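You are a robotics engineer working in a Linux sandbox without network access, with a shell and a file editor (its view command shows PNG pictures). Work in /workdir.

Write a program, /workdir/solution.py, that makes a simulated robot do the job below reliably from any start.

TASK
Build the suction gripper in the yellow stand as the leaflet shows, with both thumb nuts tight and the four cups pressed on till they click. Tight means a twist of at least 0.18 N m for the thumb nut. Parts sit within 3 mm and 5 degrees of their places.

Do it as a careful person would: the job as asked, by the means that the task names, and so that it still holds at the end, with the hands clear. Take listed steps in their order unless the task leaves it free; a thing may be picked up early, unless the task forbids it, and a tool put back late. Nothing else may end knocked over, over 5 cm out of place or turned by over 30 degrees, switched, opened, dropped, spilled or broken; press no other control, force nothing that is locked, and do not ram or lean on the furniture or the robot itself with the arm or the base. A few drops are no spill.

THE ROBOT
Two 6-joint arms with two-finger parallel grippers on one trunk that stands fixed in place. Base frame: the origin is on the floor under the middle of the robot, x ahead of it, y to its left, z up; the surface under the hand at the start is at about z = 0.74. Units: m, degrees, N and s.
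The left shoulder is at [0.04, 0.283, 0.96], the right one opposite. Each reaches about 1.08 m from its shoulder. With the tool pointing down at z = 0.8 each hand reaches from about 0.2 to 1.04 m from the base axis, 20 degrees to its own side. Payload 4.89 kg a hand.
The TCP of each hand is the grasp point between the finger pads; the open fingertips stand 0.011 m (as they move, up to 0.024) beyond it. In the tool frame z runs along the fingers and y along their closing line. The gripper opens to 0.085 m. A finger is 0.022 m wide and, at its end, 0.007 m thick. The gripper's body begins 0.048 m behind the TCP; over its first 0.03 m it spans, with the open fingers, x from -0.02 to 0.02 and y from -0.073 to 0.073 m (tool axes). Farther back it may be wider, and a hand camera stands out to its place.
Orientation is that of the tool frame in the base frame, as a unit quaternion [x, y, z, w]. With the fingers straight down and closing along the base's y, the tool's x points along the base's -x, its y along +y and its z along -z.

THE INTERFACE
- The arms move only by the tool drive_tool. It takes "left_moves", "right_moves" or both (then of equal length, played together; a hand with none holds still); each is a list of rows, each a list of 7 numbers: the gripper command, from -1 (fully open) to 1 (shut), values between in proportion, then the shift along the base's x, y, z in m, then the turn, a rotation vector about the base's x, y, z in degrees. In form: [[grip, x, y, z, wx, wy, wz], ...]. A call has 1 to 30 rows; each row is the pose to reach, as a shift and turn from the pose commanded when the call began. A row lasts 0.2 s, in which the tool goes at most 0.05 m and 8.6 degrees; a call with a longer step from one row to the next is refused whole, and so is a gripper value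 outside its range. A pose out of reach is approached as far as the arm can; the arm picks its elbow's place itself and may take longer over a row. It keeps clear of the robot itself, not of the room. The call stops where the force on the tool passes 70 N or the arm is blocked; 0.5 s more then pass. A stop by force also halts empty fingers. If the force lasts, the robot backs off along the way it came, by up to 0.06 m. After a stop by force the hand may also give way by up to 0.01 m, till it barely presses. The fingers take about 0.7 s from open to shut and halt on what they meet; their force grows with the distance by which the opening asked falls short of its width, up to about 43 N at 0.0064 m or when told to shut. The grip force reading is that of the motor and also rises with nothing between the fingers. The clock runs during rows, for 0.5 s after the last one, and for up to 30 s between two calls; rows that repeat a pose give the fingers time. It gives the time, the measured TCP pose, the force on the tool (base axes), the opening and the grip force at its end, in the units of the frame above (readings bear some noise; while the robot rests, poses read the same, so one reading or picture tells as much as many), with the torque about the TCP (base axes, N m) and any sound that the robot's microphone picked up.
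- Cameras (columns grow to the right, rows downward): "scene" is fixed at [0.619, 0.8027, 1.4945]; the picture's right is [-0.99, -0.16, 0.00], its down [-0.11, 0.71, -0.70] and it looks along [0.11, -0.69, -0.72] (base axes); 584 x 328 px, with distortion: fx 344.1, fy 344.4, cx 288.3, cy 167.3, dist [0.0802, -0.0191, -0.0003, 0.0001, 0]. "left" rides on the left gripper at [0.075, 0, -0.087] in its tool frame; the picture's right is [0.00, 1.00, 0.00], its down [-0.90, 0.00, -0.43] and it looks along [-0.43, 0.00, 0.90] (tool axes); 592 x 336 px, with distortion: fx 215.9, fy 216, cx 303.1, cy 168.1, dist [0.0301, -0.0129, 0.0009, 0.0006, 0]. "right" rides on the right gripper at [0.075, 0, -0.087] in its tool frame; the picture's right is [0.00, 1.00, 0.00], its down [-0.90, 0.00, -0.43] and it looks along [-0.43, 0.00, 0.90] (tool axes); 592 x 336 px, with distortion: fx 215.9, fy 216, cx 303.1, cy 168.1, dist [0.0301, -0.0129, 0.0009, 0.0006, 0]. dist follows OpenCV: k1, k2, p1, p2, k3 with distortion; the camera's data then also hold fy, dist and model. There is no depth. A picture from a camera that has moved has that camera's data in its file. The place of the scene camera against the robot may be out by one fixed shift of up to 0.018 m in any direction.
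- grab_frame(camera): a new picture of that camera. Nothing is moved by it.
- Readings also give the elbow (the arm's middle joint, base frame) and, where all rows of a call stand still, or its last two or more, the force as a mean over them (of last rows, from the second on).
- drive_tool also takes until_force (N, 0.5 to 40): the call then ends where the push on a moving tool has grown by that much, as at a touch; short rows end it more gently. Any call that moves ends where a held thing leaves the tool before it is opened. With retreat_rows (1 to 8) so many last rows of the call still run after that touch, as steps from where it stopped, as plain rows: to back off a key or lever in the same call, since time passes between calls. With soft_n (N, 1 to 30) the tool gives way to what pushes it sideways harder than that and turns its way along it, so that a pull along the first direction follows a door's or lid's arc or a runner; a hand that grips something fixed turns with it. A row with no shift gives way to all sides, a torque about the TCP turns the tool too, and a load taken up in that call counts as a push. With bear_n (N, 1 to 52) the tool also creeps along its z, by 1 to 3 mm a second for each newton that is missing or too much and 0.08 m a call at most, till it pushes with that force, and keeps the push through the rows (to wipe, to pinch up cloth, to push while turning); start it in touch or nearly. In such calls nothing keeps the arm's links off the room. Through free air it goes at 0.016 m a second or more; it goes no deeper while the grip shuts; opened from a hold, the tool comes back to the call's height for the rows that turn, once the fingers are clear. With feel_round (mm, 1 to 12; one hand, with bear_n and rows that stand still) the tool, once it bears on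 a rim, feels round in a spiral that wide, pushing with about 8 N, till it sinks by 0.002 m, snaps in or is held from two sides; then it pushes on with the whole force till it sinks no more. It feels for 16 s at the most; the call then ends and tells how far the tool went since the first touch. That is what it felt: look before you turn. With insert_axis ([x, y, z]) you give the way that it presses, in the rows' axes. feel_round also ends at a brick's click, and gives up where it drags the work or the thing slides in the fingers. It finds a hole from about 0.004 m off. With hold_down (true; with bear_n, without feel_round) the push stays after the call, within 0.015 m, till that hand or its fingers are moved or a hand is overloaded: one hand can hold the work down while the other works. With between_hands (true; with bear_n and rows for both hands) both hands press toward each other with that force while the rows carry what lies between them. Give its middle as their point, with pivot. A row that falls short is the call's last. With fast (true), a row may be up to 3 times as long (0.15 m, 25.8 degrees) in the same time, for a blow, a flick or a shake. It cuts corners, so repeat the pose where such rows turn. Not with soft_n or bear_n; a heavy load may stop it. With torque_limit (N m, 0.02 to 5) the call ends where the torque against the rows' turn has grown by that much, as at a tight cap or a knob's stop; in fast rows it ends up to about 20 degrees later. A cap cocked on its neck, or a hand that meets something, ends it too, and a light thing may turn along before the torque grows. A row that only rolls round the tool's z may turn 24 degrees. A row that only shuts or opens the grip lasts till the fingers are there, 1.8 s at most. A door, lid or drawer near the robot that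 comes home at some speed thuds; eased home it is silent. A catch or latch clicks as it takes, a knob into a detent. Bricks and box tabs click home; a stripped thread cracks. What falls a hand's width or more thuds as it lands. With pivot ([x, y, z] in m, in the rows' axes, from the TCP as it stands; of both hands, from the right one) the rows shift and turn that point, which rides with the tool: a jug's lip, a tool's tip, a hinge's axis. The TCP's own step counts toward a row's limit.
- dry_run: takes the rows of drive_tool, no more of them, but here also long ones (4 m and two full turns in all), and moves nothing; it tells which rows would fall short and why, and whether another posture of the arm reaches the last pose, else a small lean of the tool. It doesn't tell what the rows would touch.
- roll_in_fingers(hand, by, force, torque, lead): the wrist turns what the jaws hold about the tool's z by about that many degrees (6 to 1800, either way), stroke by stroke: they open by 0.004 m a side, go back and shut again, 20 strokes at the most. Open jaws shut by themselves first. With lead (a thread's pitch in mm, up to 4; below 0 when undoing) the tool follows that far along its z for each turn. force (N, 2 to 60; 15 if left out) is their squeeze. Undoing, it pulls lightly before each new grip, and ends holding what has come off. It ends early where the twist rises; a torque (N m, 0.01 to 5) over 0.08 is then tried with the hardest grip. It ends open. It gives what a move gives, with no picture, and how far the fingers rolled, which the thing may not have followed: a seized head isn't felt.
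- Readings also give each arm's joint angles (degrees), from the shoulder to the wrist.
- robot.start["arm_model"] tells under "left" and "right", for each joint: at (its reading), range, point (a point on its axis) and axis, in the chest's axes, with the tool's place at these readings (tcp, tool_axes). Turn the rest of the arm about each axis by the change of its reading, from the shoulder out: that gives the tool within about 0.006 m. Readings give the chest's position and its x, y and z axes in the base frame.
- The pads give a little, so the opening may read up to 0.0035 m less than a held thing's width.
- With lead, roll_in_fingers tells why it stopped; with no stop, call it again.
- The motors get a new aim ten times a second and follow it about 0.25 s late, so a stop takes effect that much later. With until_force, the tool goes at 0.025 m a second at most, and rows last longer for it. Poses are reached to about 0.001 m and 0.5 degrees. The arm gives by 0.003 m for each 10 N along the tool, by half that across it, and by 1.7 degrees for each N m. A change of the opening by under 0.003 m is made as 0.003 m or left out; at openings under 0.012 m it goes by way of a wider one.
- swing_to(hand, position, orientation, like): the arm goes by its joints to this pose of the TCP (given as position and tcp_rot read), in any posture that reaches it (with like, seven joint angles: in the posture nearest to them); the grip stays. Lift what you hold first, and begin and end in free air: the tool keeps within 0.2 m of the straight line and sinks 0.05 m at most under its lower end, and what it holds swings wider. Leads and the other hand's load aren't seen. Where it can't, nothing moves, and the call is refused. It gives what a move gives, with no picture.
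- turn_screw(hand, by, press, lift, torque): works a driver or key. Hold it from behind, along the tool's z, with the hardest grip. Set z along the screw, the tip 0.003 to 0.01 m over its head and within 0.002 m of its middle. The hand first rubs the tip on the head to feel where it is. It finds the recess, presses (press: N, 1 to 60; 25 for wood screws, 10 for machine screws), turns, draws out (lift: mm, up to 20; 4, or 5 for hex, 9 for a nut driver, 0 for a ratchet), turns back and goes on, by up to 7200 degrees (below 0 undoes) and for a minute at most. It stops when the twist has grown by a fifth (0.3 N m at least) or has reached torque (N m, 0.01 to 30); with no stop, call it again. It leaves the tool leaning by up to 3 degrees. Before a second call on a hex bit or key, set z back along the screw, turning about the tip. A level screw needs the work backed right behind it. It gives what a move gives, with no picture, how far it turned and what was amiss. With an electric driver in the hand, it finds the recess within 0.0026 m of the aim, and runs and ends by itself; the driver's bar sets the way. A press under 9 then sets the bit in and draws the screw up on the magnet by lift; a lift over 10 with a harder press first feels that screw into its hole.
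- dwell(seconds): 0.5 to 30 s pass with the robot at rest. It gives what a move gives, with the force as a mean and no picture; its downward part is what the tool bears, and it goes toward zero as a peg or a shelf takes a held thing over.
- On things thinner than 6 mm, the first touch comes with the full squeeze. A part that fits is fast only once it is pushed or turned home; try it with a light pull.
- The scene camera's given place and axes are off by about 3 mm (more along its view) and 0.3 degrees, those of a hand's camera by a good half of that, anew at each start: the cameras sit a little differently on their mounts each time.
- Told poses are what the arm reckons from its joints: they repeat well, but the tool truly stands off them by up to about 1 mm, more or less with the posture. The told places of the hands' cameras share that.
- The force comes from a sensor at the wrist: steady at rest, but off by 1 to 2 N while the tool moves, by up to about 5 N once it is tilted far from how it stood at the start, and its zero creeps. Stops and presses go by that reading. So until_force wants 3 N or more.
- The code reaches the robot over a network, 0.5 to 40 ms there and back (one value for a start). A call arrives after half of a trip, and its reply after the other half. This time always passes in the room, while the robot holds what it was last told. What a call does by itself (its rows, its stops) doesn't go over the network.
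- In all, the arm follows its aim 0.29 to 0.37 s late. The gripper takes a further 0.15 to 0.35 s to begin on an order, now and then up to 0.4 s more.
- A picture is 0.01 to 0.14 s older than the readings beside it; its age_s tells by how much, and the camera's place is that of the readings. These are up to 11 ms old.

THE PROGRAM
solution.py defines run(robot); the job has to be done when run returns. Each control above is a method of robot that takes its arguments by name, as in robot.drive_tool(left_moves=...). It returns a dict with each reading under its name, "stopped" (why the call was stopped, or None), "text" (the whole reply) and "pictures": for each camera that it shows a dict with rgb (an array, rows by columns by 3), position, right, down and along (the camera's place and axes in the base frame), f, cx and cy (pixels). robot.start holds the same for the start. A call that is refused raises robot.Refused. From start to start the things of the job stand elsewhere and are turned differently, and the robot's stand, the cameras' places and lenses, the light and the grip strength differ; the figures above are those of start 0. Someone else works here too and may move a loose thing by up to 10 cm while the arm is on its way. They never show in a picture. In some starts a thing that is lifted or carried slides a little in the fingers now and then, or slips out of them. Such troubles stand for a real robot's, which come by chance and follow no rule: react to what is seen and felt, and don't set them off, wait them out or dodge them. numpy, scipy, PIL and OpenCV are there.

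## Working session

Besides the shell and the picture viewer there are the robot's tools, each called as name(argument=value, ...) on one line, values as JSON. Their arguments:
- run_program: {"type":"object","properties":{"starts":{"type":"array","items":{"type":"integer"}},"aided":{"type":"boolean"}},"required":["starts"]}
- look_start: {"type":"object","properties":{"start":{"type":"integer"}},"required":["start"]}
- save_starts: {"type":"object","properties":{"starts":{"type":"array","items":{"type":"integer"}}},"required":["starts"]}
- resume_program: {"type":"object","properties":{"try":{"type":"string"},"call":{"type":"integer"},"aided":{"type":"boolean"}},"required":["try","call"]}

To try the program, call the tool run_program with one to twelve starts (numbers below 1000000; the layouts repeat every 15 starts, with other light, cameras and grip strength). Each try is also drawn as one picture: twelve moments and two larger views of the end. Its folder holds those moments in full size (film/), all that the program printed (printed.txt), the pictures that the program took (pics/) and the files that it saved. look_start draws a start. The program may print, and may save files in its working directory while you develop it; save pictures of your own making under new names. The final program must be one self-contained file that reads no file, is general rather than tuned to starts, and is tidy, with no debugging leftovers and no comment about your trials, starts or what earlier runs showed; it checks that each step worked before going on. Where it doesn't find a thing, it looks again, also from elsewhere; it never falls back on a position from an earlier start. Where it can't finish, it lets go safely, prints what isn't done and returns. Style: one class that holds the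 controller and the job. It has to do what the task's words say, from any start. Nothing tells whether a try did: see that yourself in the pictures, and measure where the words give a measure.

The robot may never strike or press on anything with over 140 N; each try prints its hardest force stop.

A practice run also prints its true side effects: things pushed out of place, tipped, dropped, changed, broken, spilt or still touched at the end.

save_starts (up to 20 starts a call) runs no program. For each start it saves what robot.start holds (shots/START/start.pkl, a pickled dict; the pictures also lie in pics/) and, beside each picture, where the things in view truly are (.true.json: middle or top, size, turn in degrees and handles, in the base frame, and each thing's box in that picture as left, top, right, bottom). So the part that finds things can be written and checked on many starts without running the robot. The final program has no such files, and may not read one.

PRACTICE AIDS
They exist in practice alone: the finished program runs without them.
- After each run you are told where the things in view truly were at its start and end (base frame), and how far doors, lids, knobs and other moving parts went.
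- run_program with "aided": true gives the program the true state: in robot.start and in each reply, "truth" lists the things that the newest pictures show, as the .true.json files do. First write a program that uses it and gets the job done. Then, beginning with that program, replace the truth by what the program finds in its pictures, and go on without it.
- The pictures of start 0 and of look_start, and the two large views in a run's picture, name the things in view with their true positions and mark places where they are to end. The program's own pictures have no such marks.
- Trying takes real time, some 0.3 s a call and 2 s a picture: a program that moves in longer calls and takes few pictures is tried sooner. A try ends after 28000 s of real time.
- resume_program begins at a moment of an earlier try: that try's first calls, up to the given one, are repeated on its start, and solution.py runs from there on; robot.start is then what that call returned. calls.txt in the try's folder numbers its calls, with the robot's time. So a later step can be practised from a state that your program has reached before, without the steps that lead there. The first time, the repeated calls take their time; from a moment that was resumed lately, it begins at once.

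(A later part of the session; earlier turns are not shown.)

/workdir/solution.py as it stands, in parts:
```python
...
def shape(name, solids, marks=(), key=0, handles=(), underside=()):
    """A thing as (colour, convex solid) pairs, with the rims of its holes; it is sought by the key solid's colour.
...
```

```bash
cd /workdir && sed -n 520,1000p solution.py
```

```text
def within(place, radius):
    return np.linalg.norm(CELLS - place[:2], axis=2) < radius


def candidates(views, kind, allowed, base, level):
    """Upright poses on the base heights at which the kind's telling colour, at this level over them, lies in
    the right pattern; best first."""
    solids = kind.solids[1:5] if kind is BAR else [kind.solids[kind.key]]
    base = np.broadcast_to(base, allowed.shape)
    shown = evidence(views, kind.colours[kind.key], CELLS, base + level)
    half = int(np.linalg.norm(kind.size) / CELL) + 6
    yaws = [0] if kind.round else np.arange(0, 180, 4)
    fits = []
    for yaw in yaws:
        mask = np.zeros((2 * half + 1,) * 2, np.uint8)
        for solid in solids:
            corners = apply(pose(turn=(0, 0, yaw)), solid)[:, 1::-1] / CELL + half
            cv2.fillConvexPoly(mask, cv2.convexHull(np.int32(np.round(corners * 8))), 1, shift=3)
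        core, fringe = grown(mask, -1), grown(mask, 5) & ~grown(mask, 1)
        pattern = np.float32(core / core.sum() - fringe / fringe.sum())
        fits.append(cv2.filter2D(shown, -1, pattern, borderType=cv2.BORDER_CONSTANT))
    best, turned = np.max(fits, axis=0), np.argmax(fits, axis=0)
    peaks = np.argwhere((best >= cv2.dilate(best, np.ones((7, 7)))) & (best > 0.12) & allowed)
    peaks = sorted(map(tuple, peaks), key=lambda peak: -best[peak])
    return [pose((*CELLS[peak], base[peak]), (0, 0, yaws[turned[peak]])) for peak in peaks]


def middle(kind, frame):
    return apply(frame, (0, 0, kind.height / 2))


def lowest(kind, frame):
    return apply(frame, np.vstack(kind.bodies))[:, 2].min()


def upright(frame):
    return lean(frame) < 8


def lying(frame):
    return 45 < lean(frame) < 135


def rolled_over(frame):
    return abs(frame[2, 1]) > frame[2, 2]


def flipped(kind, frame):
    """The pose of the shape turned end for end in the same place."""
    return frame @ pose((0, 0, kind.height), (180, 0, 0))


def is_new(kind, frame, taken):
    """Whether this pose puts the kind's telling colour elsewhere than all the taken poses do."""
    key = kind.solids[kind.key].mean(axis=0) * UP
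    return all(np.linalg.norm(apply(frame - other, key)) > 1.5 * kind.size[1] for other in taken)


def attitudes(kind, frame):
    """The ways in which a part may stand or lie with its key solid where it is in this upright pose."""
    key = kind.solids[kind.key].mean(axis=0)
    if not kind.round:
        turns = [(0, 0, 0)] + [side * np.array(turn) for side in (1, -1) for turn in TUMBLES]
        return [frame @ pose(key * UP, turn) @ pose(-key * UP) for turn in turns]
    turns = [pose(), pose(turn=(180, 0, 0))]
    turns += [pose(turn=(0, 0, yaw)) @ pose(turn=(0, 84 if kind is CUP else 90, 0)) for yaw in range(0, 360, 30)]
    return [shifted(turn, frame[:3, 3] - (*apply(turn, key)[:2], lowest(kind, turn))) for turn in turns]


def resting_ways(kind, frame, shift, rise=0, rocking=0):
    """How a fit may move a part that rests on something: along it, round the upright, and a little up or down."""
    spin = 15 * lying(frame) if kind.round else 5
    return freedom((shift, shift, rise), (rocking, rocking, spin))


def first_fit(views, kind, frame, fallen):
    """The fit from a rough pose.  A long part that has fallen may lean on something at any height."""
    if kind.round:
        return fit(views, kind, frame, resting_ways(kind, frame, 10, 3), (6, 4, 3))
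    if not fallen:
        return fit(views, kind, frame, resting_ways(kind, frame, 10, 3), (10, 6, 4, 3))
    for reaches in ((20, 14, 10, 6), (8, 5, 3)):
        frame = fit(views, kind, frame, resting_ways(kind, frame, 15, 20, 15), reaches)
    return frame


def sightings(views, kind, allowed, floors, taken, fallen, hints=()):
    """(likeness, pose) of the kind's best fits on the floors or from the hinted poses, apart from the taken ones,
    the likeliest first."""
    key = kind.solids[kind.key]
    if kind.round:
        tries = [(kind, floors, key[:, 2].mean())] + [(kind, floors, key[:, 0].max())] * fallen
    else:
        heights = (0, 0.025, 0.05, 0.075) if fallen else [REST.height * (kind is GASKET)]
        tries = [(kind, TABLE + height, key[:, 2].max()) for height in heights]
        tries += [(changed(kind, key=0), TABLE, kind.height)] * (fallen and kind is BAR)
    groups, most = [[hint] for hint in hints], (4 if fallen else 8) if kind.round else 2
    for pattern, base, level in tries:
        peaks = [start for start in candidates(views, pattern, allowed, base, level) if is_new(kind, start, taken)]
        groups += [attitudes(kind, start) if fallen else [start] for start in peaks[:most]]
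    found = []
    for starts in groups:
        spine = middle(kind, starts[0]) + np.outer((-1, 0, 1), starts[0][:3, 0]) * (kind.size[0] - kind.size[1])
        showing = [view for view in views if sample(view.open, project(view, spine)).max() > 0.5]
        showing.sort(key=lambda view: np.linalg.norm(view.place - spine[1]))
        showing = showing[:3] if showing and (kind.round or fallen) else views
        frames = [first_fit(showing, kind, start, fallen) for start in starts]
        not_sunk = np.interp([lowest(kind, frame) - TABLE for frame in frames], (-18 * MM, -3 * MM), (0, 1))
        scores = not_sunk * [likeness(showing, kind, frame) for frame in frames]
        found.append((max(scores), grounded(kind, frames[np.argmax(scores)], floors)))
    return sorted(found, key=lambda pair: -pair[0])


def grounded(kind, frame, floors):
    """The pose set exactly on the table or on the floor under it, if it is nearly there."""
    if kind is SILENCER and lean(frame) > 135 or kind is GASKET and lean(frame) > 90:
        frame = flipped(kind, frame)
    if not kind.round and lean(frame) < 4 and abs(frame[2, 0]) < 0.026:
        frame = pose(frame[:3, 3], (0, 0, heading(frame)))
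    for floor in (floors[cell_of(middle(kind, frame))], TABLE):
        if TABLE - 0.01 < lowest(kind, frame) < floor + 3 * MM and (floor == TABLE or lowest(kind, frame) > floor - 3 * MM):
            return raised(frame, floor - lowest(kind, frame))
    return frame


# ---------------------------------------------------------------- room for the arm

REACH = 0.809
HOVER = 45 * MM
DICE = np.random.default_rng(0)


def arm_posture(hand, tool):
    """For this pose: how far the arm stretches, its last joint's angle, the way it points, and its wrist joints."""
    shoulder = np.array([0.06, 0.42 * SIDE[hand], 0.96])
    wrist = tool[:3, 3] - 0.242 * tool[:3, 2]
    x, y, _ = wrist - shoulder
    bearing = np.arctan2(y, x) + SIDE[hand] * np.arcsin(0.134 / np.hypot(x, y))
    ahead, across = np.array([np.cos(bearing), np.sin(bearing), 0]), np.array([-np.sin(bearing), np.cos(bearing), 0])
    link = UP * (tool[:3, 2] @ ahead) - ahead * tool[2, 2]
    link /= np.linalg.norm(link)
    joints = [wrist, wrist - 0.1 * link, wrist - 0.1 * link + 0.134 * SIDE[hand] * across]
    return Record(stretch=np.linalg.norm(joints[2] - shoulder), ahead=ahead, joints=np.array(joints),
                  roll=np.degrees(np.arctan2(-tool[:3, 1] @ link, -tool[:3, 0] @ link)))


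def filled(solids, spacing=5 * MM):
    """Points along the edges and diagonals of convex solids, about this far apart."""
    points = []
    for solid in solids:
        first, second = np.triu_indices(len(solid), 1)
        for share in np.linspace(0, 1, int(np.ptp(solid, axis=0).max() / spacing) + 2):
            points.append(solid[first] + share * (solid[second] - solid[first]))
    points = np.vstack([*solids, *points])
    return points[np.unique(np.round(points / spacing), axis=0, return_index=True)[1]]


@lru_cache(maxsize=None)
def hand_points(width):
    """The hand at this opening as points in the tool frame, and the spare room that each should have."""
    fingers = finger_solids(width)
    bulk = [box((64, 96), (-18, 18), (-117, -82)), box((30, 64), (-15, 15), (-117, -97)),
            box((-55, -30), (-30, 30), (-140, -90))]
    groups = [filled(fingers[:2] + fingers[5:7]), filled(fingers[2:5] + fingers[7:], 10 * MM),
              np.vstack([filled(bulk, 10 * MM)] + [ring(40, z) for z in range(-95, -240, -15)])]
    return np.vstack(groups), np.repeat([0, 4 * MM, 8 * MM], [len(group) for group in groups])


def height_map(things, ground=None):
    """The top of whatever stands on each cell."""
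    heights = np.full(CELLS.shape[:2], TABLE, np.float32)
    solids = [apply(thing.frame, solid) for thing in things for solid in thing.kind.bodies]
    for corners in sorted(solids, key=lambda corners: corners[:, 2].max()):
        spots = (corners[:, 1::-1] - CELLS[0, 0, ::-1]) / CELL
        cv2.fillConvexPoly(heights, cv2.convexHull(np.int32(np.round(spots * 8))), float(corners[:, 2].max()), shift=3)
    return heights if ground is None else np.maximum(heights, ground)


def distance_from(mask):
    return cv2.distanceTransform(np.uint8(~mask), cv2.DIST_L2, 5) * CELL


def surroundings(views, things, stand):
    """Guessed heights of whatever else is on the table: the broader it is, the taller.  That suits the leaflet,
    which leans back behind the stand; other big things may overhang their fronts and get a wide berth."""
    for view in views:
        view.maps[("table",)] = np.maximum(colour_map(view, "table"), view.open & ~grown(masked(view, things).open, -2))
    bare = evidence(views, "table", CELLS, TABLE) > 0.4
    other = np.maximum.accumulate(grown(bare & table_top(views), -3), axis=0) & ~bare
    _, labels = cv2.connectedComponents(np.uint8(grown(grown(grown(other, 3), -8), 5)))
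    big = [labels == label for label in {*labels[-1], *labels[:, 0], *labels[:, -1]} if label]
    big.sort(key=lambda patch: distance_from(patch)[cell_of(stand[:3, 3])])
    for patch in big[:1]:
        other |= cv2.fillConvexPoly(np.uint8(other), cv2.convexHull(cv2.findNonZero(np.uint8(patch))), 1) > 0
    heights = np.minimum(3 * distance_from(~other), 0.3)
    for patch in big[1:]:
        overhang = np.roll(patch, -14, axis=0) & (CELLS[..., 0] < 1)
        heights[distance_from(patch | overhang) < 38 * MM] = 0.3
    return TABLE + heights


def room_in(heights):
    """At each level over the table, each cell's distance from what reaches that level."""
    return np.array([distance_from(heights > TABLE + level * CELL + MM / 2) for level in range(50)]) - CELL / 2


def clearance(room, points, spare):
    """The least sideways gap that these points keep beyond their spare room; below zero if they touch."""
    levels = (points[:, 2] - spare - TABLE) / CELL
    if levels.min() < 0:
        return -1.0
    return (room[(np.minimum(levels, len(room) - 1).astype(int), *cell_of(points))] - spare).min()


def rating(hand, tool, width, room):
    """How well a pose suits the arm and the room round it; None if it can't be taken from straight above."""
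    arm = arm_posture(hand, tool)
    stretch = arm_posture(hand, raised(tool, HOVER)).stretch
    if stretch > REACH or abs(arm.roll) > 165:
        return None
    points, spare = hand_points(width)
    gap = min(clearance(room, apply(tool, points), spare), clearance(room, arm.joints, 0.06))
    if gap < MM:
        return None
    return 10 * np.sqrt(min(gap / (12 * MM), 1)) - abs(arm.roll) / 150 - max(stretch - 0.79, 0) * 60


# ---------------------------------------------------------------- paths

def state_of(hand, tool):
    """A tool pose as (x, y, z, yaw, tilt, bank), with yaw wound as the arm's last joint is."""
    yaw = np.degrees(np.arctan2(-tool[1, 0], -tool[0, 0]))
    tilt, bank = np.degrees([np.arcsin(-tool[2, 0]), np.arctan2(tool[2, 1], -tool[2, 2])])
    roll = arm_posture(hand, tool).roll
    return np.array([*tool[:3, 3], roll + wrapped(yaw - roll), tilt, bank])


def pose_of(state):
    return tool_pose(state[:3], *state[3:])


def between(first, second, pace):
    """The states after the first, up to the second, in steps that one row can take."""
    change = second - first
    count = max(np.linalg.norm(change[:3]) / pace, np.linalg.norm(change[3:]) / 7.5, 1)
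    return np.linspace(first, second, int(np.ceil(count)) + 1)[1:]


def route(hand, start, goal, points, heights, pace):
    """States that lift these points of the tool frame, take them over everything on the way and lower them."""
    first, last = state_of(hand, start), state_of(hand, goal)
    states = np.vstack([first, between(first, last, pace)])
    heights = cv2.dilate(heights, cv2.getStructuringElement(cv2.MORPH_ELLIPSE, (13, 13)))
    for _ in range(3):
        needed = []
        for state in states:
            arm = arm_posture(hand, pose_of(state))
            state[:3] -= arm.ahead * max(arm.stretch - REACH - 2 * MM, 0)
            placed = np.vstack([apply(pose_of(state), points), arm.joints - 0.05 * UP])
            needed.append(state[2] + (heights[cell_of(placed)] - placed[:, 2]).max() + 20 * MM)
        needed = np.maximum(maximum_filter1d(needed, 3), states[:, 2])
        states[:, 2] = np.minimum(np.maximum.accumulate(needed), np.maximum.accumulate(needed[::-1])[::-1])
    lifted, lowered = (np.r_[end[:2], min(end[2] + HOVER, over[2]), end[3:]]
                       for end, over in ((first, states[0]), (last, states[-1])))
    corners = [first, lifted, *states, lowered, last]
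    return np.vstack([last] if np.allclose(corners, last) else
                     [between(a, b, pace) for a, b in zip(corners, corners[1:]) if not np.allclose(a, b)])


def viewpoint(hand, place, yaw, distance):
    """The tool pose whose camera sees the place at a slant from about this far."""
    for tilt in range(20, 40, 5):
        tool = tool_pose((0, 0, 0), yaw, tilt)
        tool = shifted(tool, place - apply(tool, CAMERA_PLACE + distance * np.array([-0.35, 0, 0.94])))
        arm = arm_posture(hand, tool)
        if arm.stretch < REACH:
            break
    return shifted(tool, -arm.ahead * max(arm.stretch - REACH, 0))


# ---------------------------------------------------------------- grips

def grip_pose(grip, tilt, floor, depth):
    """The tool in the frame of a handle: the pads' lowest corner at floor, the other past the axis (by depth, if given)."""
    sine, cosine = np.sin(np.radians(abs(tilt))), abs(np.cos(np.radians(tilt)))
    past = depth or MM * (22 * cosine - 11 * (1 - abs(tilt) / 45))
    tip = (np.sign(tilt) * (past - 11 * MM * cosine), 0, floor + 11 * MM * sine)
    return tool_pose(tip, 0, tilt) @ pose((0, 0, -tip_reach(grip.width - grip.squeeze / 3)))


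def grip_frames(kind, frame, grip):
    """The handle's frames, one for each spin that leaves a part of this kind looking the same; None has no such spin."""
    if kind and kind.round and lying(frame):
        spins = np.degrees(np.arctan2(frame[2, 1], frame[2, 0])) + np.array([0, 180])
    else:
        spins = range(0, 360, 360 if not kind else 15 if kind.round else 180)
    return [frame @ pose(turn=(0, 0, spin)) @ grip.stance for spin in spins]


def best_move(kind, frame, goals, grips, tilts, room):
    """The best way to take the part from this pose to one of the (pose, cost) goals in a single grip, or None.
    grips are (handle, floor, depth) as grip_pose takes them."""
    best = None
    for grip, floor, depth in grips:
        starts = grip_frames(kind, frame, grip)
        ends = [(end, cost) for goal, cost in goals for end in grip_frames(kind, goal, grip)]
        for hand, tilt in ((hand, tilt) for tilt in sorted(tilts, key=abs) for hand in SIDE):
            price = grip.price + min(abs(tilt), abs(abs(tilt) - 90)) / 8 + (3 if depth else 0)
            if best and best.score > 20 - price:
                continue
            held = grip_pose(grip, tilt, floor, depth)
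            picks = [(rating(hand, start @ held, grip.opening, room), start @ held) for start in starts]
            picks = [(score, state_of(hand, pick)[3], pick) for score, pick in picks if score is not None]
            for end, cost in ends if picks else ():
                score = rating(hand, raised(end @ held, 3 * MM), grip.release, room)
                if score is None:
                    continue
                last_yaw = state_of(hand, end @ held)[3]
                total, pick = max(((score + other - abs(yaw - last_yaw) / 150 - price - cost, pick)
                                   for other, yaw, pick in picks), key=lambda pair: pair[0])
                if not best or total > best.score:
                    best = Record(score=total, hand=hand, grip=grip, pick=pick, put=end @ held, held=inverse(pick) @ frame,
                                  final=False, rough=False, drags=False)
    return best


def graspable(kind, frame, grips, tilts, room):
    """Whether a hand has ample room for one of these grips on the part in this pose."""
    return any((rating(hand, start @ grip_pose(grip, tilt, floor, depth), grip.opening, room) or 0) > 4
               for grip, floor, depth in grips for start in grip_frames(kind, frame, grip)
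               for tilt in tilts for hand in SIDE)


def standing_grips(kind, frame, depths=(None,)):
    return [(grip, max(grip.floor, TABLE - frame[2, 3]), depth) for grip in kind.handles for depth in depths]


def free_spots(kind, frame, heights, top, next_place, hands):
    """Places on the table with room for the part, where one of these hands can take it from above, as goals."""
    free = distance_from((heights > TABLE + MM) | ~grown(top, -8))
    spots = CELLS[::4, ::4].reshape(-1, 2)
    reach = np.min([np.hypot(spots[:, 0] - 0.06, spots[:, 1] - 0.42 * SIDE[hand]) for hand in hands], axis=0)
    way = np.linalg.norm(spots - frame[:2, 3], axis=1) + np.linalg.norm(spots - next_place[:2, 3], axis=1)
    goals = []
    for yaw in [0] if kind.round else heading(frame) + np.arange(-45, 46, 15):
        spine = apply(pose(turn=(0, 0, yaw)), np.linspace(-1, 1, 9)[:, None] * (kind.size[0] - kind.size[1], 0, 0))
        gap = free[cell_of(spots[:, None] + spine[:, :2])].min(axis=1) - kind.size[1]
        cost = np.where((reach < 0.89) & (gap > 12 * MM), 8 * way + 150 * np.maximum(45 * MM - gap, 0), np.inf)
        for _ in range(8 if kind.round else 3):
            choice = np.argmin(cost)
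            if np.isfinite(cost[choice]):
                goals.append((pose((*spots[choice], TABLE), (0, 0, yaw)), cost[choice]))
            cost[np.linalg.norm(spots - spots[choice], axis=1) < 0.09] = np.inf
    goals.sort(key=lambda pair: pair[1])
    return [(goal, cost - goals[0][1]) for goal, cost in goals]


def turning_grip(kind, from_foot):
    """The grip on a round part that lets the fingers both stand it on one end and lay it down."""
    key = kind.solids[kind.key]
    height = kind.height - key[:, 2].mean() if from_foot else key[:, 2].mean()
    return kind.handles[0], max(height - 14 * MM, 1.5 * MM), key[:, 0].max() - 1.5 * MM


def righting_move(kind, frame, spots, room):
    """The move that stands a fallen round part on one of the spots, else one that lays it there so that the next can."""
    grip, slanted, crosswise = turning_grip(kind, False), range(-60, 61, 5), [*range(-130, -60, 10), *range(70, 131, 10)]
    move = lying(frame) and best_move(kind, frame, spots, [grip], slanted, room)
    if move:
        return move
    goals = [(goal, cost) for spot, cost in spots for goal in attitudes(kind, spot)[2:]
             if graspable(kind, goal, [grip], (-45, 45), room)]
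    if lying(frame):
        return best_move(kind, frame, goals, [grip], crosswise, room)
    goals = [(flipped(kind, goal), cost) for goal, cost in goals]
    move = best_move(kind, flipped(kind, frame), goals, [turning_grip(kind, True)], slanted, room)
    return move and changed(move, held=flipped(kind, move.held))


def rough_move(frame, blocks, goals, tilts, room):
    """The best move that takes the part as one of these plain blocks, each a pose with its handles,
    and leaves it to settle as it will.  The prices vary a little, so that a grip that has failed isn't just repeated."""
    moves, extras = [], DICE.uniform(0, 5, len(blocks[0][1]))
    for block, grips in [(block @ pose(turn=(0, 0, spin)), grips) for block, grips in blocks for spin in (0, 180)]:
        ends = [(goal @ inverse(frame) @ block, cost) for goal, cost in goals]
        grips = [(changed(grip, price=grip.price + extra), grip.floor, None) for grip, extra in zip(grips, extras)]
        move = best_move(None, block, ends, grips, tilts, room)
        if move:
            moves.append(changed(move, held=move.held @ inverse(block) @ frame, rough=True))
    return max(moves, key=lambda move: move.score, default=None)


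def rescue_move(kind, frame, spots, room):
    """Any grip from above that gets a round part out into the open as it lies."""
    foot = pose((*middle(kind, frame)[:2], lowest(kind, frame)))
    least, blocks = (kind.handles[0].width - kind.handles[0].squeeze) / MM, []
    for yaw in range(0, 180, 15):
        block = foot @ pose(turn=(0, 0, yaw))
        _, half, top = np.abs(apply(inverse(block) @ frame, np.vstack(kind.solids))).max(axis=0) / MM
        askew = abs(np.sin(2 * np.arccos(np.clip(frame[:3, 2] @ block[:3, 1], -1, 1))))
        blocks.append((block, [handle(2 * half, share * top, 2 * half - 0.6 * least, x, play=play,
                                      price=10 * share + abs(x) / 4 + 5 * askew + (14 - play) / 4)
                               for share in (0.15, 0.4, 0.65) for x in (0, -5, 5, -9, 9) for play in (14, 6)]))
    goals = [(spot @ pose(turn=(0, 0, yaw)) @ inverse(foot) @ frame, cost)
             for spot, cost in spots[:4] for yaw in range(0, 360, 90)]
    return rough_move(frame, blocks, goals, range(-70, 71, 10), room)


def tumbling_move(kind, frame, spots, room):
    """Takes a long part that has rolled over by its upper edge, else by its back, and leans it on the table so that it
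    drops onto its foot, or at least off its back.  Fingers that come in askew roll it square as they shut."""
    side, (_, half, thickness) = np.sign(frame[2, 1]), kind.solids[0].max(axis=0)
    centre = pose(thickness / 2 * UP)
    by_edge, by_back = (90, thickness, 2 * half, 34 if kind is HOUSING else 50), (180, 2 * half, thickness, 150)
    for (turn, width, tall, slope), askew in product((by_edge, by_back), (0, -15, 15, -30, 30)):
        square = frame @ centre @ pose(turn=(askew, 0, 0)) @ inverse(centre)
        square = raised(square, lowest(kind, frame) - lowest(kind, square))
        block = square @ centre @ pose(turn=(-side * turn, 0, 0)) @ pose(-tall / 2 * UP)
        play = 14 + tall / MM * abs(np.sin(np.radians(askew)))
        grips = [handle(width / MM, tall / MM - depth, x=x / MM, play=play, price=8 - depth / 3)
                 for depth in (24, 16, 10) for x in {grip.stance[0, 3] for grip in kind.handles}]
        leaning = pose(turn=(side * slope, 0, 0))
        goals = [(spot @ pose(turn=(0, 0, yaw)) @ raised(leaning, -lowest(kind, leaning)), cost)
                 for spot, cost in spots for yaw in (0, 180)]
        move = block[2, 2] > 0.5 and rough_move(square, [(block, grips)], goals, range(-30, 31, 10), room)
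        if move:
            return changed(move, held=inverse(move.pick) @ frame)
    return None


def dragging_move(kind, frame, top, room):
    """Drags a long part, taken wherever the fingers get at it, straight to where it can be grasped properly."""
    points, goals, blocks = apply(raised(frame, 2 * MM), filled(kind.bodies, 10 * MM)), [], []
    levels = np.clip((points[:, 2] - TABLE) / CELL, 0, len(room) - 1).astype(int)
    for way in ring(15, 0, count=18):
        touching = np.sum(room[(levels, *cell_of(points))] < 0)
        for count in range(1, 9):
            cells = cell_of(points + count * way)
            if np.sum(room[(levels, *cells)] < 0) > touching or not top[cells].all():
                break
            level = pose((*(middle(kind, frame) + count * way)[:2], TABLE), (0, 0, heading(frame)))
            gap = room[0][cells].min()
            if count > 1 and gap > 0 and graspable(kind, level, standing_grips(kind, level), (0, -20, 20), room):
                goals.append((shifted(frame, count * way), count / 2 - 100 * min(gap, 0.03)))
    for x, bank in product(np.linspace(-1, 1, 11) * (kind.size[0] - 9 * MM), (0, -15, 15)):
        section = apply(frame, kind.slab * (0, 1, 1) + (x, 0, 0))
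        block = pose(section.mean(axis=0), (0, 0, heading(frame))) @ pose(turn=(bank, 0, 0))
        width, height = np.ptp(section @ block[:3, 1:3], axis=0)
        block = block @ pose(-height / 2 * UP)
        height = height if rolled_over(frame) else np.ptp(kind.slab[:, 2]) * frame[2, 2]
        grips = [handle(width / MM, share * height / MM, kind.handles[0].squeeze / MM, play=play,
                        price=5 * share + (14 - play + abs(bank)) / 4)
                 for share in (0, 0.3, 0.6) for play in (14, 6)]
        blocks.append((raised(block, max(TABLE - block[2, 3], 0)), grips))
    move = rough_move(frame, blocks, sorted(goals, key=lambda goal: goal[1])[:8], range(-40, 41, 10), room)
    return move and changed(move, drags=True)


def misses(part):
    """How often the part has been gone for where it still is."""
    return sum(apart(frame, part.frame) < 10 * MM for frame in part.tried)


def gap_between(first, second):
    return cdist(*(apply(thing.frame, filled(thing.kind.bodies, 10 * MM)) for thing in (first, second))).min()


def plan_move(part, heights, top, seat, step=None):
    """The move that takes the part to its seat, else one that leaves it where and how a later move can, or None.
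    A part that the fingers have missed twice is first taken roughly."""
    kind, frame, room, roughly = part.kind, part.frame, room_in(heights), misses(part) % 3 == 2
    standing = upright(frame) if kind.round else not rolled_over(frame)
    if standing and step and not roughly:
        move = best_move(kind, frame, [(seat, 0)], standing_grips(kind, frame), range(-step.tilt, step.tilt + 1, 10), room)
        if move:
            return changed(move, final=True)
    over_seat = tool_pose(seat[:3, 3] + (HOVER + kind.handles[0].floor + 27 * MM) * UP)
    hands = [hand for hand in SIDE if arm_posture(hand, over_seat).stretch < REACH] or list(SIDE)
    spots = free_spots(kind, frame, heights, top, seat, hands)
```

```bash
cd /workdir && sed -n 1000,1500p solution.py
```

```text
    spots = free_spots(kind, frame, heights, top, seat, hands)
    if standing:
        grips = standing_grips(kind, pose(TABLE * UP), (None, 5 * MM) if kind.round else [None])
        move = best_move(kind, frame, spots, grips, range(-45, 46, 5), room)
    else:
        move = (righting_move if kind.round else tumbling_move)(kind, frame, spots, room)
    if roughly or not move:
        return (rescue_move(kind, frame, spots, room) if kind.round else dragging_move(kind, frame, top, room)) or move
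    return move


# ---------------------------------------------------------------- the robot at work

# Poses (x, y, z, yaw, tilt) from which the hand cameras overlook the table, and where an idle hand waits.
OVERLOOK = {"left": [(0.715, 0.45, 0.953, 0, 0), (0.88, 0.45, 0.984, 0, 20),
                     (0.86, 0.132, 0.987, -10, 22), (0.715, 0.15, 0.953, 0, 0)],
            "right": [(0.715, -0.3, 0.953, 0, 0), (0.88, -0.3, 0.984, 0, 20),
                      (0.86, -0.062, 0.987, 10, 22), (0.715, -0.08, 0.953, 0, 0)]}
PARKED = {hand: (0.58, 0.45 * side, 1.05, 0, 0) for hand, side in SIDE.items()}
HINT, PRESENT, LIKELY, CLEAR, SURE = 0.07, 0.15, 0.25, 0.35, 0.45  # grades of likeness()
NUT_SNUG, NUT_FIRM, NUT_PITCH = 0.2, 0.3, 1.0  # N m, N m, mm
LIP_OPENING, LIP_FORCE = 30 * MM, 26


def apart_from(things, others):
    return [thing for thing in things if all(thing is not other for other in others)]


class Stuck(Exception):
    """The job can't be taken any further."""


class GripperBuilder:
    """Moves the arms, keeps track of the things on the table and works through the leaflet."""

    def __init__(self, robot):
        self.robot, self.reading = robot, robot.start
        self.opening = dict.fromkeys(SIDE, OPEN)
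        self.mount = dict.fromkeys(SIDE, CAMERA_PLACE)
        self.table_colour = {}
        self.parked, self.holding = set(), None
        self.bumps, self.clicked = 0, False
        self.things, self.built = [], []
        self.top = np.ones(CELLS.shape[:2], bool)
        self.ground = height_map([]) + 0.1

    # -------------------------------------------------------- moving

    def tool(self, hand):
        frame = pose(self.reading[hand + "_position"])
        frame[:3, :3] = Rotation.from_quat(self.reading[hand + "_tcp_rot"]).as_matrix()
        return frame

    def width(self, hand):
        return self.reading[hand + "_gripper_width"]

    def drive(self, hand, frames, **options):
        """Runs the tool through these poses; returns why it was stopped, or None."""
        grip = float(np.clip(1 - 2 * self.opening[hand] / OPEN, -1, 1))
        for first in range(0, len(frames), 22):
            here = self.tool(hand)
            rows = [[grip, *(frame - here)[:3, 3].tolist(), *turn_between(here, frame).tolist()]
                    for frame in frames[first:first + 22]]
            self.reading = self.robot.drive_tool(**{hand + "_moves": rows}, **options)
            self.clicked |= "snap" in self.reading["text"]
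            stopped = self.reading["stopped"]
            if stopped:
                self.bumps += not options and "left the tool" not in stopped
                if self.bumps > 2:
                    raise Stuck("the arm keeps meeting something")
                return stopped
        return None

    def follow(self, hand, states, **options):
        return self.drive(hand, [pose_of(state) for state in [*states, states[-1]]], **options)

    def line(self, hand, goal, pace=0.02, **options):
        return self.follow(hand, between(state_of(hand, self.tool(hand)), state_of(hand, goal), pace), **options)

    def rise(self, hand, height=HOVER):
        return self.line(hand, raised(self.tool(hand), height))

    def settle(self, hand, goal):
        """Brings the tool to the pose exactly.  The arm ignores tiny moves, so each correction starts with a hop."""
        stopped = self.line(hand, goal)
        for _ in range(2):
            if not stopped and apart(self.tool(hand), goal) > 0.3 * MM:
                stopped = self.line(hand, raised(goal, 6 * MM)) or self.line(hand, goal)
        return stopped

    def jaws(self, hand, opening):
        self.opening[hand] = opening
        self.drive(hand, [self.tool(hand)])

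    def park(self, hand):
        self.parked, self.opening[hand] = set(SIDE), OPEN
        self.travel(hand, pose_of(PARKED[hand]))

    def travel(self, hand, goal, load=None):
        """Takes the hand, with the part that it holds, over everything to the pose; the other hand keeps away."""
        for other in set(SIDE) - {hand} - self.parked:
            self.park(other)
        self.parked = set(SIDE) - {hand}
        points = np.vstack([hand_points(round(width, 3))[0] for width in (self.width(hand), self.opening[hand])])
        if load:
            points = np.vstack([points, apply(load.held, filled(load.kind.bodies, 10 * MM))])
        return self.follow(hand, route(hand, self.tool(hand), goal, points, self.heights(load), 0.03 if load else 0.04))

    # -------------------------------------------------------- looking

    def known(self, kind=None):
        return [thing for thing in self.things if thing.frame is not None and (kind is None or thing.kind is kind)]

    def heights(self, *without):
        return height_map(apart_from(self.known(), without), self.ground)

    def look(self, hand):
        picture = self.robot.grab_frame(camera=hand)["pictures"][hand]
        view = make_view(picture, self.tool(hand)[:3, 3], self.width(hand), self.mount[hand])
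        if hand in self.table_colour:
            balance(view, self.table_colour[hand])
        return view

    def overlook(self):
        """Views of the whole table.  The first ones also tell each camera's colours and its true place."""
        views = []
        for hand, states in OVERLOOK.items():
            self.opening[hand], own = OPEN, []
            for state in states:
                self.travel(hand, pose_of(state))
                own.append(self.look(hand))
            if hand not in self.table_colour:
                self.table_colour[hand] = table_colour(own)
                for view in own:
                    balance(view, self.table_colour[hand])
                self.mount[hand] = true_mount(own, self.width(hand))
                for view in own:
                    view.place = apply(view.tool, self.mount[hand])
            views += own
        return views

    def inspect(self, place, distance, yaws=(-50, 50)):
        """Views of a place from several sides."""
        hand = min(SIDE, key=lambda hand: arm_posture(hand, tool_pose(place)).stretch)
        self.opening[hand], views = OPEN, []
        for yaw in yaws:
            tool = viewpoint(hand, place, yaw, distance)
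            points = apply(tool, hand_points(OPEN)[0])
            self.travel(hand, raised(tool, max((self.heights()[cell_of(points)] - points[:, 2]).max() + 20 * MM, 0)))
            views.append(self.look(hand))
        return views

    def find(self, views, kind, allowed, fallen=False, hints=()):
        """(likeness, pose) of what may be things of this kind that aren't known yet, the likeliest first."""
        taken, found = [thing.frame for thing in self.known(kind)], []
        for score, frame in sightings(views, kind, allowed, height_map(self.known()), taken, fallen, hints):
            if score > HINT and is_new(kind, frame, taken):
                taken.append(frame)
                found.append((score, frame))
        return found

    def spot(self, part, views, allowed, fallen=True):
        """Tries to find the part in these views, with a closer look at each place where they only hint at it."""
        for score, frame in self.find(views, part.kind, allowed & (self.ground < TABLE + 0.09), fallen)[:3]:
            if fallen or score < SURE + 0.1:
                place = middle(part.kind, frame)
                yaws = (-85, 0, 85) if fallen and not part.kind.round else (-50, 50)
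                closer = self.inspect(place, 0.16 + part.kind.size[0] / 2, yaws)
                score, frame = (self.find(closer, part.kind, within(place, 0.03), fallen, [frame]) + [(0, None)])[0]
            if score > CLEAR:
                part.frame = frame
                return True
        return False

    def search(self, part, place):
        """Looks for a part round a place, then over the whole table, then patch by patch from close up."""
        part.frame, place = None, np.r_[place[:2], TABLE]
        if self.spot(part, self.inspect(place, 0.25), self.top & within(place, 0.18)):
            return
        if self.spot(part, self.overlook(), self.top):
            return
        patches = CELLS[44::64, 32::64][self.top[44::64, 32::64]]
        for patch in sorted(patches, key=lambda patch: np.linalg.norm(patch - place[:2])):
            if self.spot(part, self.inspect(np.r_[patch, TABLE], 0.2), self.top & within(patch, 0.13)):
                return
        raise Stuck("no " + part.kind.name + " is to be seen")

    def survey(self):
        """Finds the stand and all the parts, and maps what else is in the way."""
        views = self.overlook()
        self.top = table_top(views)
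        stand = Record(kind=STAND, frame=None)
        self.things.append(stand)
        self.built.append(stand)
        stand.frame = next((frame for score, frame in self.find(views, STAND, self.top) if score > LIKELY), None)
        if stand.frame is None:
            self.search(stand, CELLS[self.top].mean(axis=0))
        self.top = grown(self.top, 2) & within(stand.frame[:3, 3], 0.55)
        wanted = [(BLOCK, 1)] + [(step.kind, len(step.seats)) for step in LEAFLET]
        for kind, count in sorted(wanted, key=lambda pair: pair[0].round):
            least = SURE if kind.round else LIKELY if kind.handles else PRESENT
            frames = [frame for score, frame in self.find(views, kind, self.top) if score > least]
            self.things += [Record(kind=kind, frame=frame, tried=[]) for frame in (frames + [None] * count)[:count]]
        self.things += [Record(kind=REST, frame=raised(gasket.frame, -REST.height)) for gasket in self.known(GASKET)]
        self.ground = surroundings(views, self.known(), stand.frame)
        close = self.inspect(stand.frame[:3, 3], 0.2)
        stand.frame = fit(close, STAND, stand.frame, freedom((3, 3, 0), (0, 0, 1.5)), (5, 3))
        for part in [thing for thing in self.things if thing.frame is None and thing.kind.handles]:
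            by_stand = self.spot(part, close, within(stand.frame[:3, 3], 0.13), fallen=False)
            if not (by_stand or self.spot(part, views, self.top, fallen=False)):
                self.search(part, stand.frame[:3, 3])
        self.ground = surroundings(views, self.known(), stand.frame)

    # -------------------------------------------------------- handling

    def bears(self, hand):
        """Whether something keeps the fingers from closing as far as they were told."""
        return self.width(hand) > max(self.opening[hand], 0) + MM

    def holds(self, move):
        return self.bears(move.hand) and self.width(move.hand) < move.grip.widest

    def grasp(self, move, goal):
        """Feels the fingers down to the tool pose and shuts them; True if they then hold the part.  Round the edge of
        a leaning part they come in along their length, and on a fallen one, which may roll aside, they shut bit by bit."""
        hand, grip = move.hand, move.grip
        self.line(hand, raised(goal, HOVER - 8 * MM))
        for frame in [goal @ pose((0, 0, -20 * MM))] * bool(move.rough and abs(goal[2, 1]) > 0.2) + [goal]:
            if self.line(hand, frame, 5 * MM, until_force=8):
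                return False
        self.jaws(hand, grip.width - grip.squeeze)
        while move.rough and self.opening[hand] > 0 and not self.bears(hand):
            self.jaws(hand, self.opening[hand] - grip.squeeze)
        return self.holds(move)

    def pick(self, part, move):
        """Has a last look at the part and grasps it; if it isn't where it was thought to be, finds it again."""
        hand, kind = move.hand, part.kind
        self.opening[hand] = move.grip.opening
        self.travel(hand, raised(move.pick, HOVER))
        view = self.look(hand)
        frame = fit([view], kind, part.frame, resting_ways(kind, part.frame, 6))
        goal = frame @ inverse(move.held)
        there = likeness([view], kind, frame) > (LIKELY if kind.round or move.rough or misses(part) > 1 else CLEAR)
        if there and apart(goal, move.pick) > 5 * MM:
            part.frame = frame
            return False
        part.tried.append(part.frame)
        if there and self.grasp(move, goal):
            view = self.look(hand)
            across = view.tool[:3, 1]
            frame = shifted(frame, across * ((view.tool - goal)[:3, 3] @ across))
            part.frame = fit([view], kind, frame, freedom((2, 0, 0), axes=np.c_[np.cross(across, UP), across, UP]), (4, 3))
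            part.held, self.holding = inverse(view.tool) @ part.frame, move
            return True
        if there:
            self.let_go(move)
        self.search(part, middle(kind, part.frame))
        return False

    def let_go(self, move):
        self.jaws(move.hand, max(move.grip.release, self.opening[move.hand]))
        self.holding = None
        if abs(self.tool(move.hand)[2, 1]) > 0.4:
            self.line(move.hand, self.tool(move.hand) @ pose((0, 0, -40 * MM)), 5 * MM)
        self.rise(move.hand)

    def carry(self, part, move, target, height):
        """Brings the part this high over its target and sees how it now sits in the fingers.
        Returns the tool pose that would put it there, or None if it was lost."""
        hand, kind = move.hand, part.kind
        if self.travel(hand, raised(target @ inverse(part.held), height), part) or not self.holds(move):
            return None
        if move.rough:
            return move.put
        view = self.look(hand)
        frame = view.tool @ part.held
        ways = freedom((0, 0, 5)) if kind.round else freedom((3, 3, 5), (move.grip.bank / 4, 3, 5), frame[:3, :3])
        frame = fit([view], kind, frame, ways, (8, 6, 4, 3))
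        part.held = inverse(view.tool) @ frame
        return target @ inverse(part.held)

    def put_down(self, part, move, target):
        """Sets the held part down at the target; if it was lost on the way, finds it again."""
        hand = move.hand
        goal = self.carry(part, move, target, HOVER)
        if goal is not None and not self.line(hand, raised(goal, HOVER - 6 * MM)):
            if not self.line(hand, raised(goal, 12 * MM), 5 * MM, until_force=3):
                self.line(hand, raised(goal, -3 * MM), 1.5 * MM, until_force=3)
        arrived = goal is not None and self.holds(move) and abs((self.tool(hand) - goal)[2, 3]) < 8 * MM
        place = middle(part.kind, self.tool(hand) @ part.held)
        self.let_go(move)
        part.frame = target
        if move.rough or not arrived:
            self.search(part, place)

    def relocate(self, part, move):
        """Makes a move that doesn't end in the part's seat."""
        if not self.pick(part, move):
            return
        if move.drags:
            way = (move.put - move.pick)[:3, 3] + 2 * MM * UP
            self.line(move.hand, shifted(self.tool(move.hand), way), 5 * MM, until_force=15)
            place = middle(part.kind, self.tool(move.hand) @ part.held)
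            self.let_go(move)
            self.search(part, place)
        else:
            self.put_down(part, move, move.put @ move.held)

    def set_aside(self, part, place):
        """Moves a part to a free spot away from the place; False if there is no way to."""
        move = plan_move(part, self.heights(part), self.top & ~within(place[:3, 3], 0.14), self.built[0].frame)
        if move:
            self.relocate(part, move)
        return bool(move)

    def make_way(self, part, step, target):
        """Sets aside one of the neighbours that keep the hand from the part or, if none can be, takes the part out from
        among them; False if neither is of use."""
        neighbours = [other for other in apart_from(self.loose(), [part]) if gap_between(part, other) < 0.08]
        neighbours.sort(key=lambda other: (not other.kind.round, gap_between(part, other)))
        for count in range(1, len(neighbours) + 1):
            heights = self.heights(part, *neighbours[:count])
            if plan_move(part, heights, self.top, target, step):
                if any(self.set_aside(other, part.frame) for other in neighbours[count - 1::-1]):
                    return True
                move = plan_move(part, heights, self.top, target)
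                if move:
                    self.relocate(part, move)
                return bool(move)
        return False

    # -------------------------------------------------------- fitting the parts

    def sight(self, step, host, move):
        """Aims the move by a look at the host from where the hand will be with the part."""
        self.opening[move.hand] = OPEN
        self.travel(move.hand, raised(move.put, step.entry + 12 * MM))
        below = self.built[:[id(thing) for thing in self.built].index(id(host)) + 1]
        others = [Record(kind=getattr(thing, "showing", thing.kind), frame=thing.frame)
                  for thing in apart_from(self.known(), below) if thing.kind.handles]
        for look in (lambda: [self.look(move.hand)], lambda: self.inspect(host.frame[:3, 3], 0.2)):
            views = [masked(view, others) for view in look()]
            frame = fit(views, host.kind, host.frame, freedom((3, 3, 0.3), (0.2, 0.2, 1.5)), (5, 3))
            if likeness(views, host.kind, frame) > PRESENT:
                break
        else:
            raise Stuck("the " + host.kind.name + " is no longer in its place")
        if step.guide:
            frame = fit(views, step.guide, frame, freedom((2, 2, 0), (0, 0, 0.2)), (3,))
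        seat, change = (move.put @ move.held)[:3, 3], frame @ inverse(host.frame)
        change = pose((*apply(change, seat)[:2], seat[2]), (0, 0, heading(change))) @ pose(-seat)
        host.frame, move.put = change @ host.frame, change @ move.put

    def push(self, hand, goal, force, done):
        """Pushes down towards the tool pose and, if that hasn't done it, feels round for the way in."""
        self.line(hand, raised(goal, -(6 + 0.8 * force) * MM), 2 * MM, until_force=force)
        if not done():
            self.drive(hand, [self.tool(hand)] * 4, bear_n=max(force + 4, 9), feel_round=4, insert_axis=[0, 0, -1])
        return done()

    def press(self, step, move, goal):
        """Presses the held part in; True if it is still held and has sunk to the tool pose."""
        def done():
            return (self.tool(move.hand) - goal)[2, 3] < step.slack or not self.holds(move)

        return self.push(move.hand, goal, step.force, done) and self.holds(move)

    def click(self, move):
        """Presses a cup, which is round again now that it is let go, home by its lip with the fingertips."""
        self.opening[move.hand] = LIP_OPENING
        lip = raised(move.put, CUP.height - move.grip.floor)
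        self.travel(move.hand, raised(lip, 20 * MM))
        clicked = self.push(move.hand, lip, LIP_FORCE, lambda: self.clicked)
        self.rise(move.hand, 30 * MM)
        return clicked

    def twist(self, hand, by, torque):
        """Screws on the nut between the fingers; True if it came to resist with this torque."""
        self.reading = self.robot.roll_in_fingers(hand=hand, by=by, force=20, torque=torque, lead=NUT_PITCH)
        return "torque asked" in (self.reading["stopped"] or "")

    def tighten(self, part, move):
        """Takes the nut, which sits on its stud, squarely by the head, runs it down and nips it up.
        If the fingers slide on it before it is firm, it must at least still be snug."""
        hand = move.hand
        goal = raised(self.tool(hand), (self.tool(hand) @ (part.held - move.held))[2, 3])
        self.jaws(hand, move.grip.release)
        self.line(hand, goal, 2 * MM, until_force=8)
        snug = any(self.twist(hand, 1800, NUT_SNUG) for _ in range(5))
        return snug and (self.twist(hand, 25, NUT_FIRM) or self.twist(hand, 25, NUT_SNUG))

    def sits(self, part, step, target, home, views):
        """Whether the views show the part in its seat or straight over it; that becomes its pose.
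        The height of a small part is hard to see, so one that was felt to be home is sought only there."""
        kind, highest = step.showing, step.slack if home and step.kind.round else step.entry
        ways = freedom((0.4, 0.4, 3)) if kind.round else freedom((2, 2, 2), (0, 0, 1))
        frames = [fit(views, kind, raised(target, height), ways, (5, 3)) for height in np.linspace(0, highest, 3)]
        score, frame = max(((likeness(views, kind, frame), frame) for frame in frames), key=lambda pair: pair[0])
        part.frame = frame
        return score > (CLEAR if not kind.round else PRESENT if home else LIKELY)

    def insert(self, part, step, move):
        """Puts the held part into its seat and checks that it is home."""
        hand, kind, target = move.hand, part.kind, move.put @ move.held
        engaged, self.clicked = apart(part.frame, target) < 3 * MM, False
        home = engaged and self.press(step, move, raised(self.tool(hand), (target - part.frame)[2, 3]))
        for _ in range(2):
            goal = self.carry(part, move, target, step.entry + 22 * MM) if self.holds(move) and not home else None
            if goal is not None and not self.settle(hand, raised(goal, step.entry + 5 * MM)):
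                home = self.press(step, move, goal)
        if self.holds(move) and not (home or engaged):
            self.put_down(part, move, part.frame)
            return False
        place = middle(kind, self.tool(hand) @ part.held)
        if home and kind is NUT:
            home = self.tighten(part, move)
        self.let_go(move)
        if np.linalg.norm((place - target[:3, 3])[:2]) < 0.04:
            at_a_glance = home and self.sits(part, step, target, home, [self.look(hand)])
            if at_a_glance or self.sits(part, step, target, home, self.inspect(target[:3, 3], 0.17)):
                home = home and (kind.round or (part.frame - target)[2, 3] < step.entry / 2)
                return home and (kind is not CUP or self.click(move))
        self.search(part, place)
        return False

    def loose(self, kind=None):
        return [thing for thing in apart_from(self.known(kind), self.built) if thing.kind.handles]

    def install(self, step, seat):
        """Gets one more part of the step's kind into this seat.  One that has fallen on the work is taken first."""
        host = self.known(step.host)[0]
        for _ in range(30):
            target, parts = host.frame @ seat, sorted(self.loose(step.kind), key=lambda part: -part.frame[1, 3])
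            parts = [part for part in parts if self.on_work(part)] or parts
            moves = ((part, plan_move(part, self.heights(part), self.top, target, step)) for part in parts)
            part, move = next((pair for pair in moves if pair[1]), (None, None))
            if not move:
                if not any(self.make_way(part, step, target) for part in parts):
                    raise Stuck("the hand can't get at the " + step.kind.name)
            elif misses(part) % 4 == 3:
                self.make_way(part, step, target)
                part.tried.append(part.frame)
            elif not move.final:
                self.relocate(part, move)
            else:
                if not self.on_work(part):
                    self.sight(step, host, move)
                if self.pick(part, move) and self.insert(part, step, move):
                    part.frame, part.showing = host.frame @ seat, step.showing
                    self.built.append(part)
                    return
        raise Stuck("the " + step.kind.name + " won't go home")

    # -------------------------------------------------------- the job

    def on_work(self, part):
        """Whether the part is in or over the housing's place."""
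        return np.all(np.abs(apply(inverse(self.built[0].frame), middle(part.kind, part.frame))[:2]) < (0.135, 0.046))

    def clear_stand(self):
        """Takes small parts out of the housing's place."""
        for _ in range(12):
            strays = [part for part in self.loose() if part.kind.round and self.on_work(part)]
            if not strays:
                return
            if not any(self.set_aside(part, self.built[0].frame) for part in strays):
                break
        raise Stuck("the stand can't be cleared")

    def build(self):
        self.survey()
        self.clear_stand()
        for step in LEAFLET:
            host = self.known(step.host)[0]
            for seat in sorted(step.seats, key=lambda seat: -(host.frame @ seat)[1, 3]):
                self.install(step, seat)

    def finish(self):
        """Sets down whatever is still held and takes both hands clear."""
        self.bumps = 0
        if self.holding:
            self.line(self.holding.hand, raised(self.tool(self.holding.hand), -0.3), 5 * MM, until_force=4)
            self.let_go(self.holding)
        for hand in set(SIDE) - self.parked:
            self.park(hand)

    def work(self):
        for task in (self.build, self.finish):
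            try:
                task()
            except (Stuck, self.robot.Refused) as reason:
                print("Stopped:", reason)
        for step in LEAFLET:
            missing = len(step.seats) - sum(part.kind is step.kind for part in self.built)
            if missing:
                print(f"Not done: {missing} x {step.kind.name}")


def run(robot):
    GripperBuilder(robot).work()
```

View /workdir/runs/049_start400/pics/330_left.png

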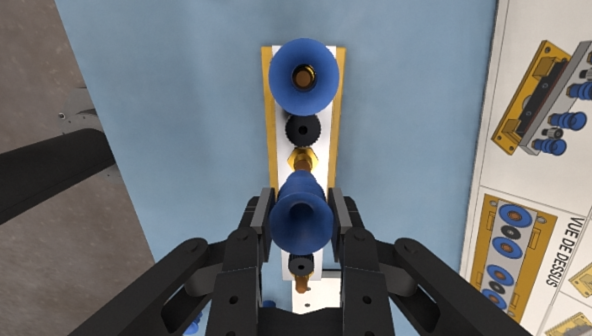

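```bash
cd /workdir && for s in 400 401 402 403 404 405 406 407 408 409 410 411; do echo "$s: $(awk '{print $4}' runs/049_start$s/calls.txt | sort | uniq -c | tr '\n' ' ') pics $(ls runs/049_start$s/pics | grep -c png)"; done; awk 'NF>4' runs/049_start402/calls.txt | head; cat pv.py | head -40; awk 'length>120{print FILENAME": "FNR": "length}' src/p*.py
```

```text
400:     242 drive_tool      93 grab_frame       8 roll_in_fingers  pics 96
401:     264 drive_tool      96 grab_frame       8 roll_in_fingers  pics 99
402:     348 drive_tool     120 grab_frame       8 roll_in_fingers  pics 123
403:     330 drive_tool     126 grab_frame       8 roll_in_fingers  pics 129
404:     256 drive_tool      99 grab_frame       8 roll_in_fingers  pics 102
405:     244 drive_tool      93 grab_frame       8 roll_in_fingers  pics 96
406:     283 drive_tool     105 grab_frame       8 roll_in_fingers  pics 108
407:     255 drive_tool      97 grab_frame       8 roll_in_fingers  pics 100
408:     245 drive_tool      95 grab_frame       8 roll_in_fingers  pics 98
409:     302 drive_tool     115 grab_frame       8 roll_in_fingers  pics 118
410:     260 drive_tool      99 grab_frame       8 roll_in_fingers  pics 102
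411:     268 drive_tool     102 grab_frame       8 roll_in_fingers  pics 105
"""pv.py START t0 t1 [step] : whole pictures taken between these times"""
from ov import *
d=load(sys.argv[1]); N=[i for i,q in enumerate(d['pics']) if float(sys.argv[2])<=q['t']<=float(sys.argv[3])][::int(sys.argv[4]) if len(sys.argv)>4 else 1][:9]
ims=[np.clip(255*(view(d,n).rgb*np.float32([0.43,0.51,0.57]))**0.65,0,255).astype(np.uint8) for n in N]
grid(ims,'pics/a.png',2 if len(ims)<=4 else 3,flip=False,labels=['#%d t%.0f %s'%(n,d['pics'][n]['t'],d['pics'][n]['hand']) for n in N])
src/p1_geometry.py: 78: 123
src/p1_geometry.py: 149: 125
src/p1_geometry.py: 155: 122
src/p1_geometry.py: 159: 121
src/p1_geometry.py: 160: 122
src/p1_geometry.py: 181: 122
src/p1_geometry.py: 182: 122
src/p2_vision.py: 25: 121
src/p2_vision.py: 424: 124
src/p3_planning.py: 161: 124
src/p3_planning.py: 169: 121
src/p3_planning.py: 199: 123
src/p3_planning.py: 243: 121
src/p3_planning.py: 244: 121
src/p3_planning.py: 259: 121
src/p3_planning.py: 351: 123
src/p4_builder.py: 59: 131
src/p4_builder.py: 221: 123
src/p4_builder.py: 231: 130
src/p4_builder.py: 243: 171
src/p4_builder.py: 252: 123
src/p4_builder.py: 254: 150
src/p4_builder.py: 281: 193
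src/p4_builder.py: 358: 179
src/p4_builder.py: 368: 154
```

```bash
cd /workdir && cat > sheet.py <<'E'
"""sheet.py DIR OUT first last [cols]: contact sheet of a try's hand pictures"""
import sys,glob,os,cv2,numpy as np
d,out,a,b=sys.argv[1],sys.argv[2],int(sys.argv[3]),int(sys.argv[4]); cols=int(sys.argv[5]) if len(sys.argv)>5 else 9
fs=sorted(glob.glob(d+'/pics/*.png'))[a:b]
ims=[]
w=1800//cols
for i,f in enumerate(fs):
    im=cv2.imread(f)[:, 128:464] if cols>5 else cv2.imread(f)
    im=cv2.resize(im,(w,int(w*im.shape[0]/im.shape[1])),interpolation=cv2.INTER_AREA)
    cv2.putText(im,'%d %s'%(a+i,os.path.basename(f)[:5]),(2,12),0,0.42,(0,255,255),1); ims.append(im)
while len(ims)%cols: ims.append(ims[0]*0)
cv2.imwrite(out,np.vstack([np.hstack(ims[i:i+cols]) for i in range(0,len(ims),cols)]))
E
python3 sheet.py runs/049_start402 pics/a.png 11 123 14; python3 sheet.py runs/049_start403 pics/b.png 11 129 14; awk 'length>120{print FNR": "$0}' solution.py
```

```text
78:     """Fingers down, leaning by tilt towards yaw, with the camera on the side they lean away from, and by bank sideways."""
149:     solids = [(c, np.maximum(s, (-1, -1, height))) for c, s in zip(kind.colours, kind.solids) if s[:, 2].max() > height + MM]
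155:     return MM * np.array([(x + flats / 3 ** 0.5 * np.cos(a), flats / 3 ** 0.5 * np.sin(a), b) for a in angles for b in z])
159: CRADLE = [box((55, 90), (-28, 28), (8, 12)), np.vstack([box((86, 90), (-34, 34), [12]), box((90, 94), (-34, 34), [34])]),
160:           *[np.vstack([box((55, 86), (24, 28), [12]), box((55, 86), (27, 32), [32])]) * (1, side, 1) for side in (1, -1)]]
181:             [circle_marks(3.4, 18, x, count=14) for x in STUDS] + [circle_marks(4.6, 32.5, x, count=20) for x in NIPPLES],
182:             key=1, handles=[handle(46, 2 if bank else 4, x=x, bank=bank, top=18) for bank in BANKS for x in (0, -16, 16)],
243:     matrix = np.array([[picture["f"], 0, picture["cx"]], [0, picture.get("fy", picture["f"]), picture["cy"]], [0, 0, 1]])
642:         if TABLE - 0.01 < lowest(kind, frame) < floor + 3 * MM and (floor == TABLE or lowest(kind, frame) > floor - 3 * MM):
805:     """The tool in the frame of a handle: the pads' lowest corner at floor, the other past the axis (by depth, if given)."""
813:     """The handle's frames, one for each spin that leaves a part of this kind looking the same; None has no such spin."""
843:                     best = Record(score=total, hand=hand, grip=grip, pick=pick, put=end @ held, held=inverse(pick) @ frame,
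887:     """The move that stands a fallen round part on one of the spots, else one that lays it there so that the next can."""
888:     grip, slanted, crosswise = turning_grip(kind, False), range(-60, 61, 5), [*range(-130, -60, 10), *range(70, 131, 10)]
903:     and leaves it to settle as it will.  The prices vary a little, so that a grip that has failed isn't just repeated."""
995:         move = best_move(kind, frame, [(seat, 0)], standing_grips(kind, frame), range(-step.tilt, step.tilt + 1, 10), room)
1224:         a leaning part they come in along their length, and on a fallen one, which may roll aside, they shut bit by bit."""
1252:             part.frame = fit([view], kind, frame, freedom((2, 0, 0), axes=np.c_[np.cross(across, UP), across, UP]), (4, 3))
```

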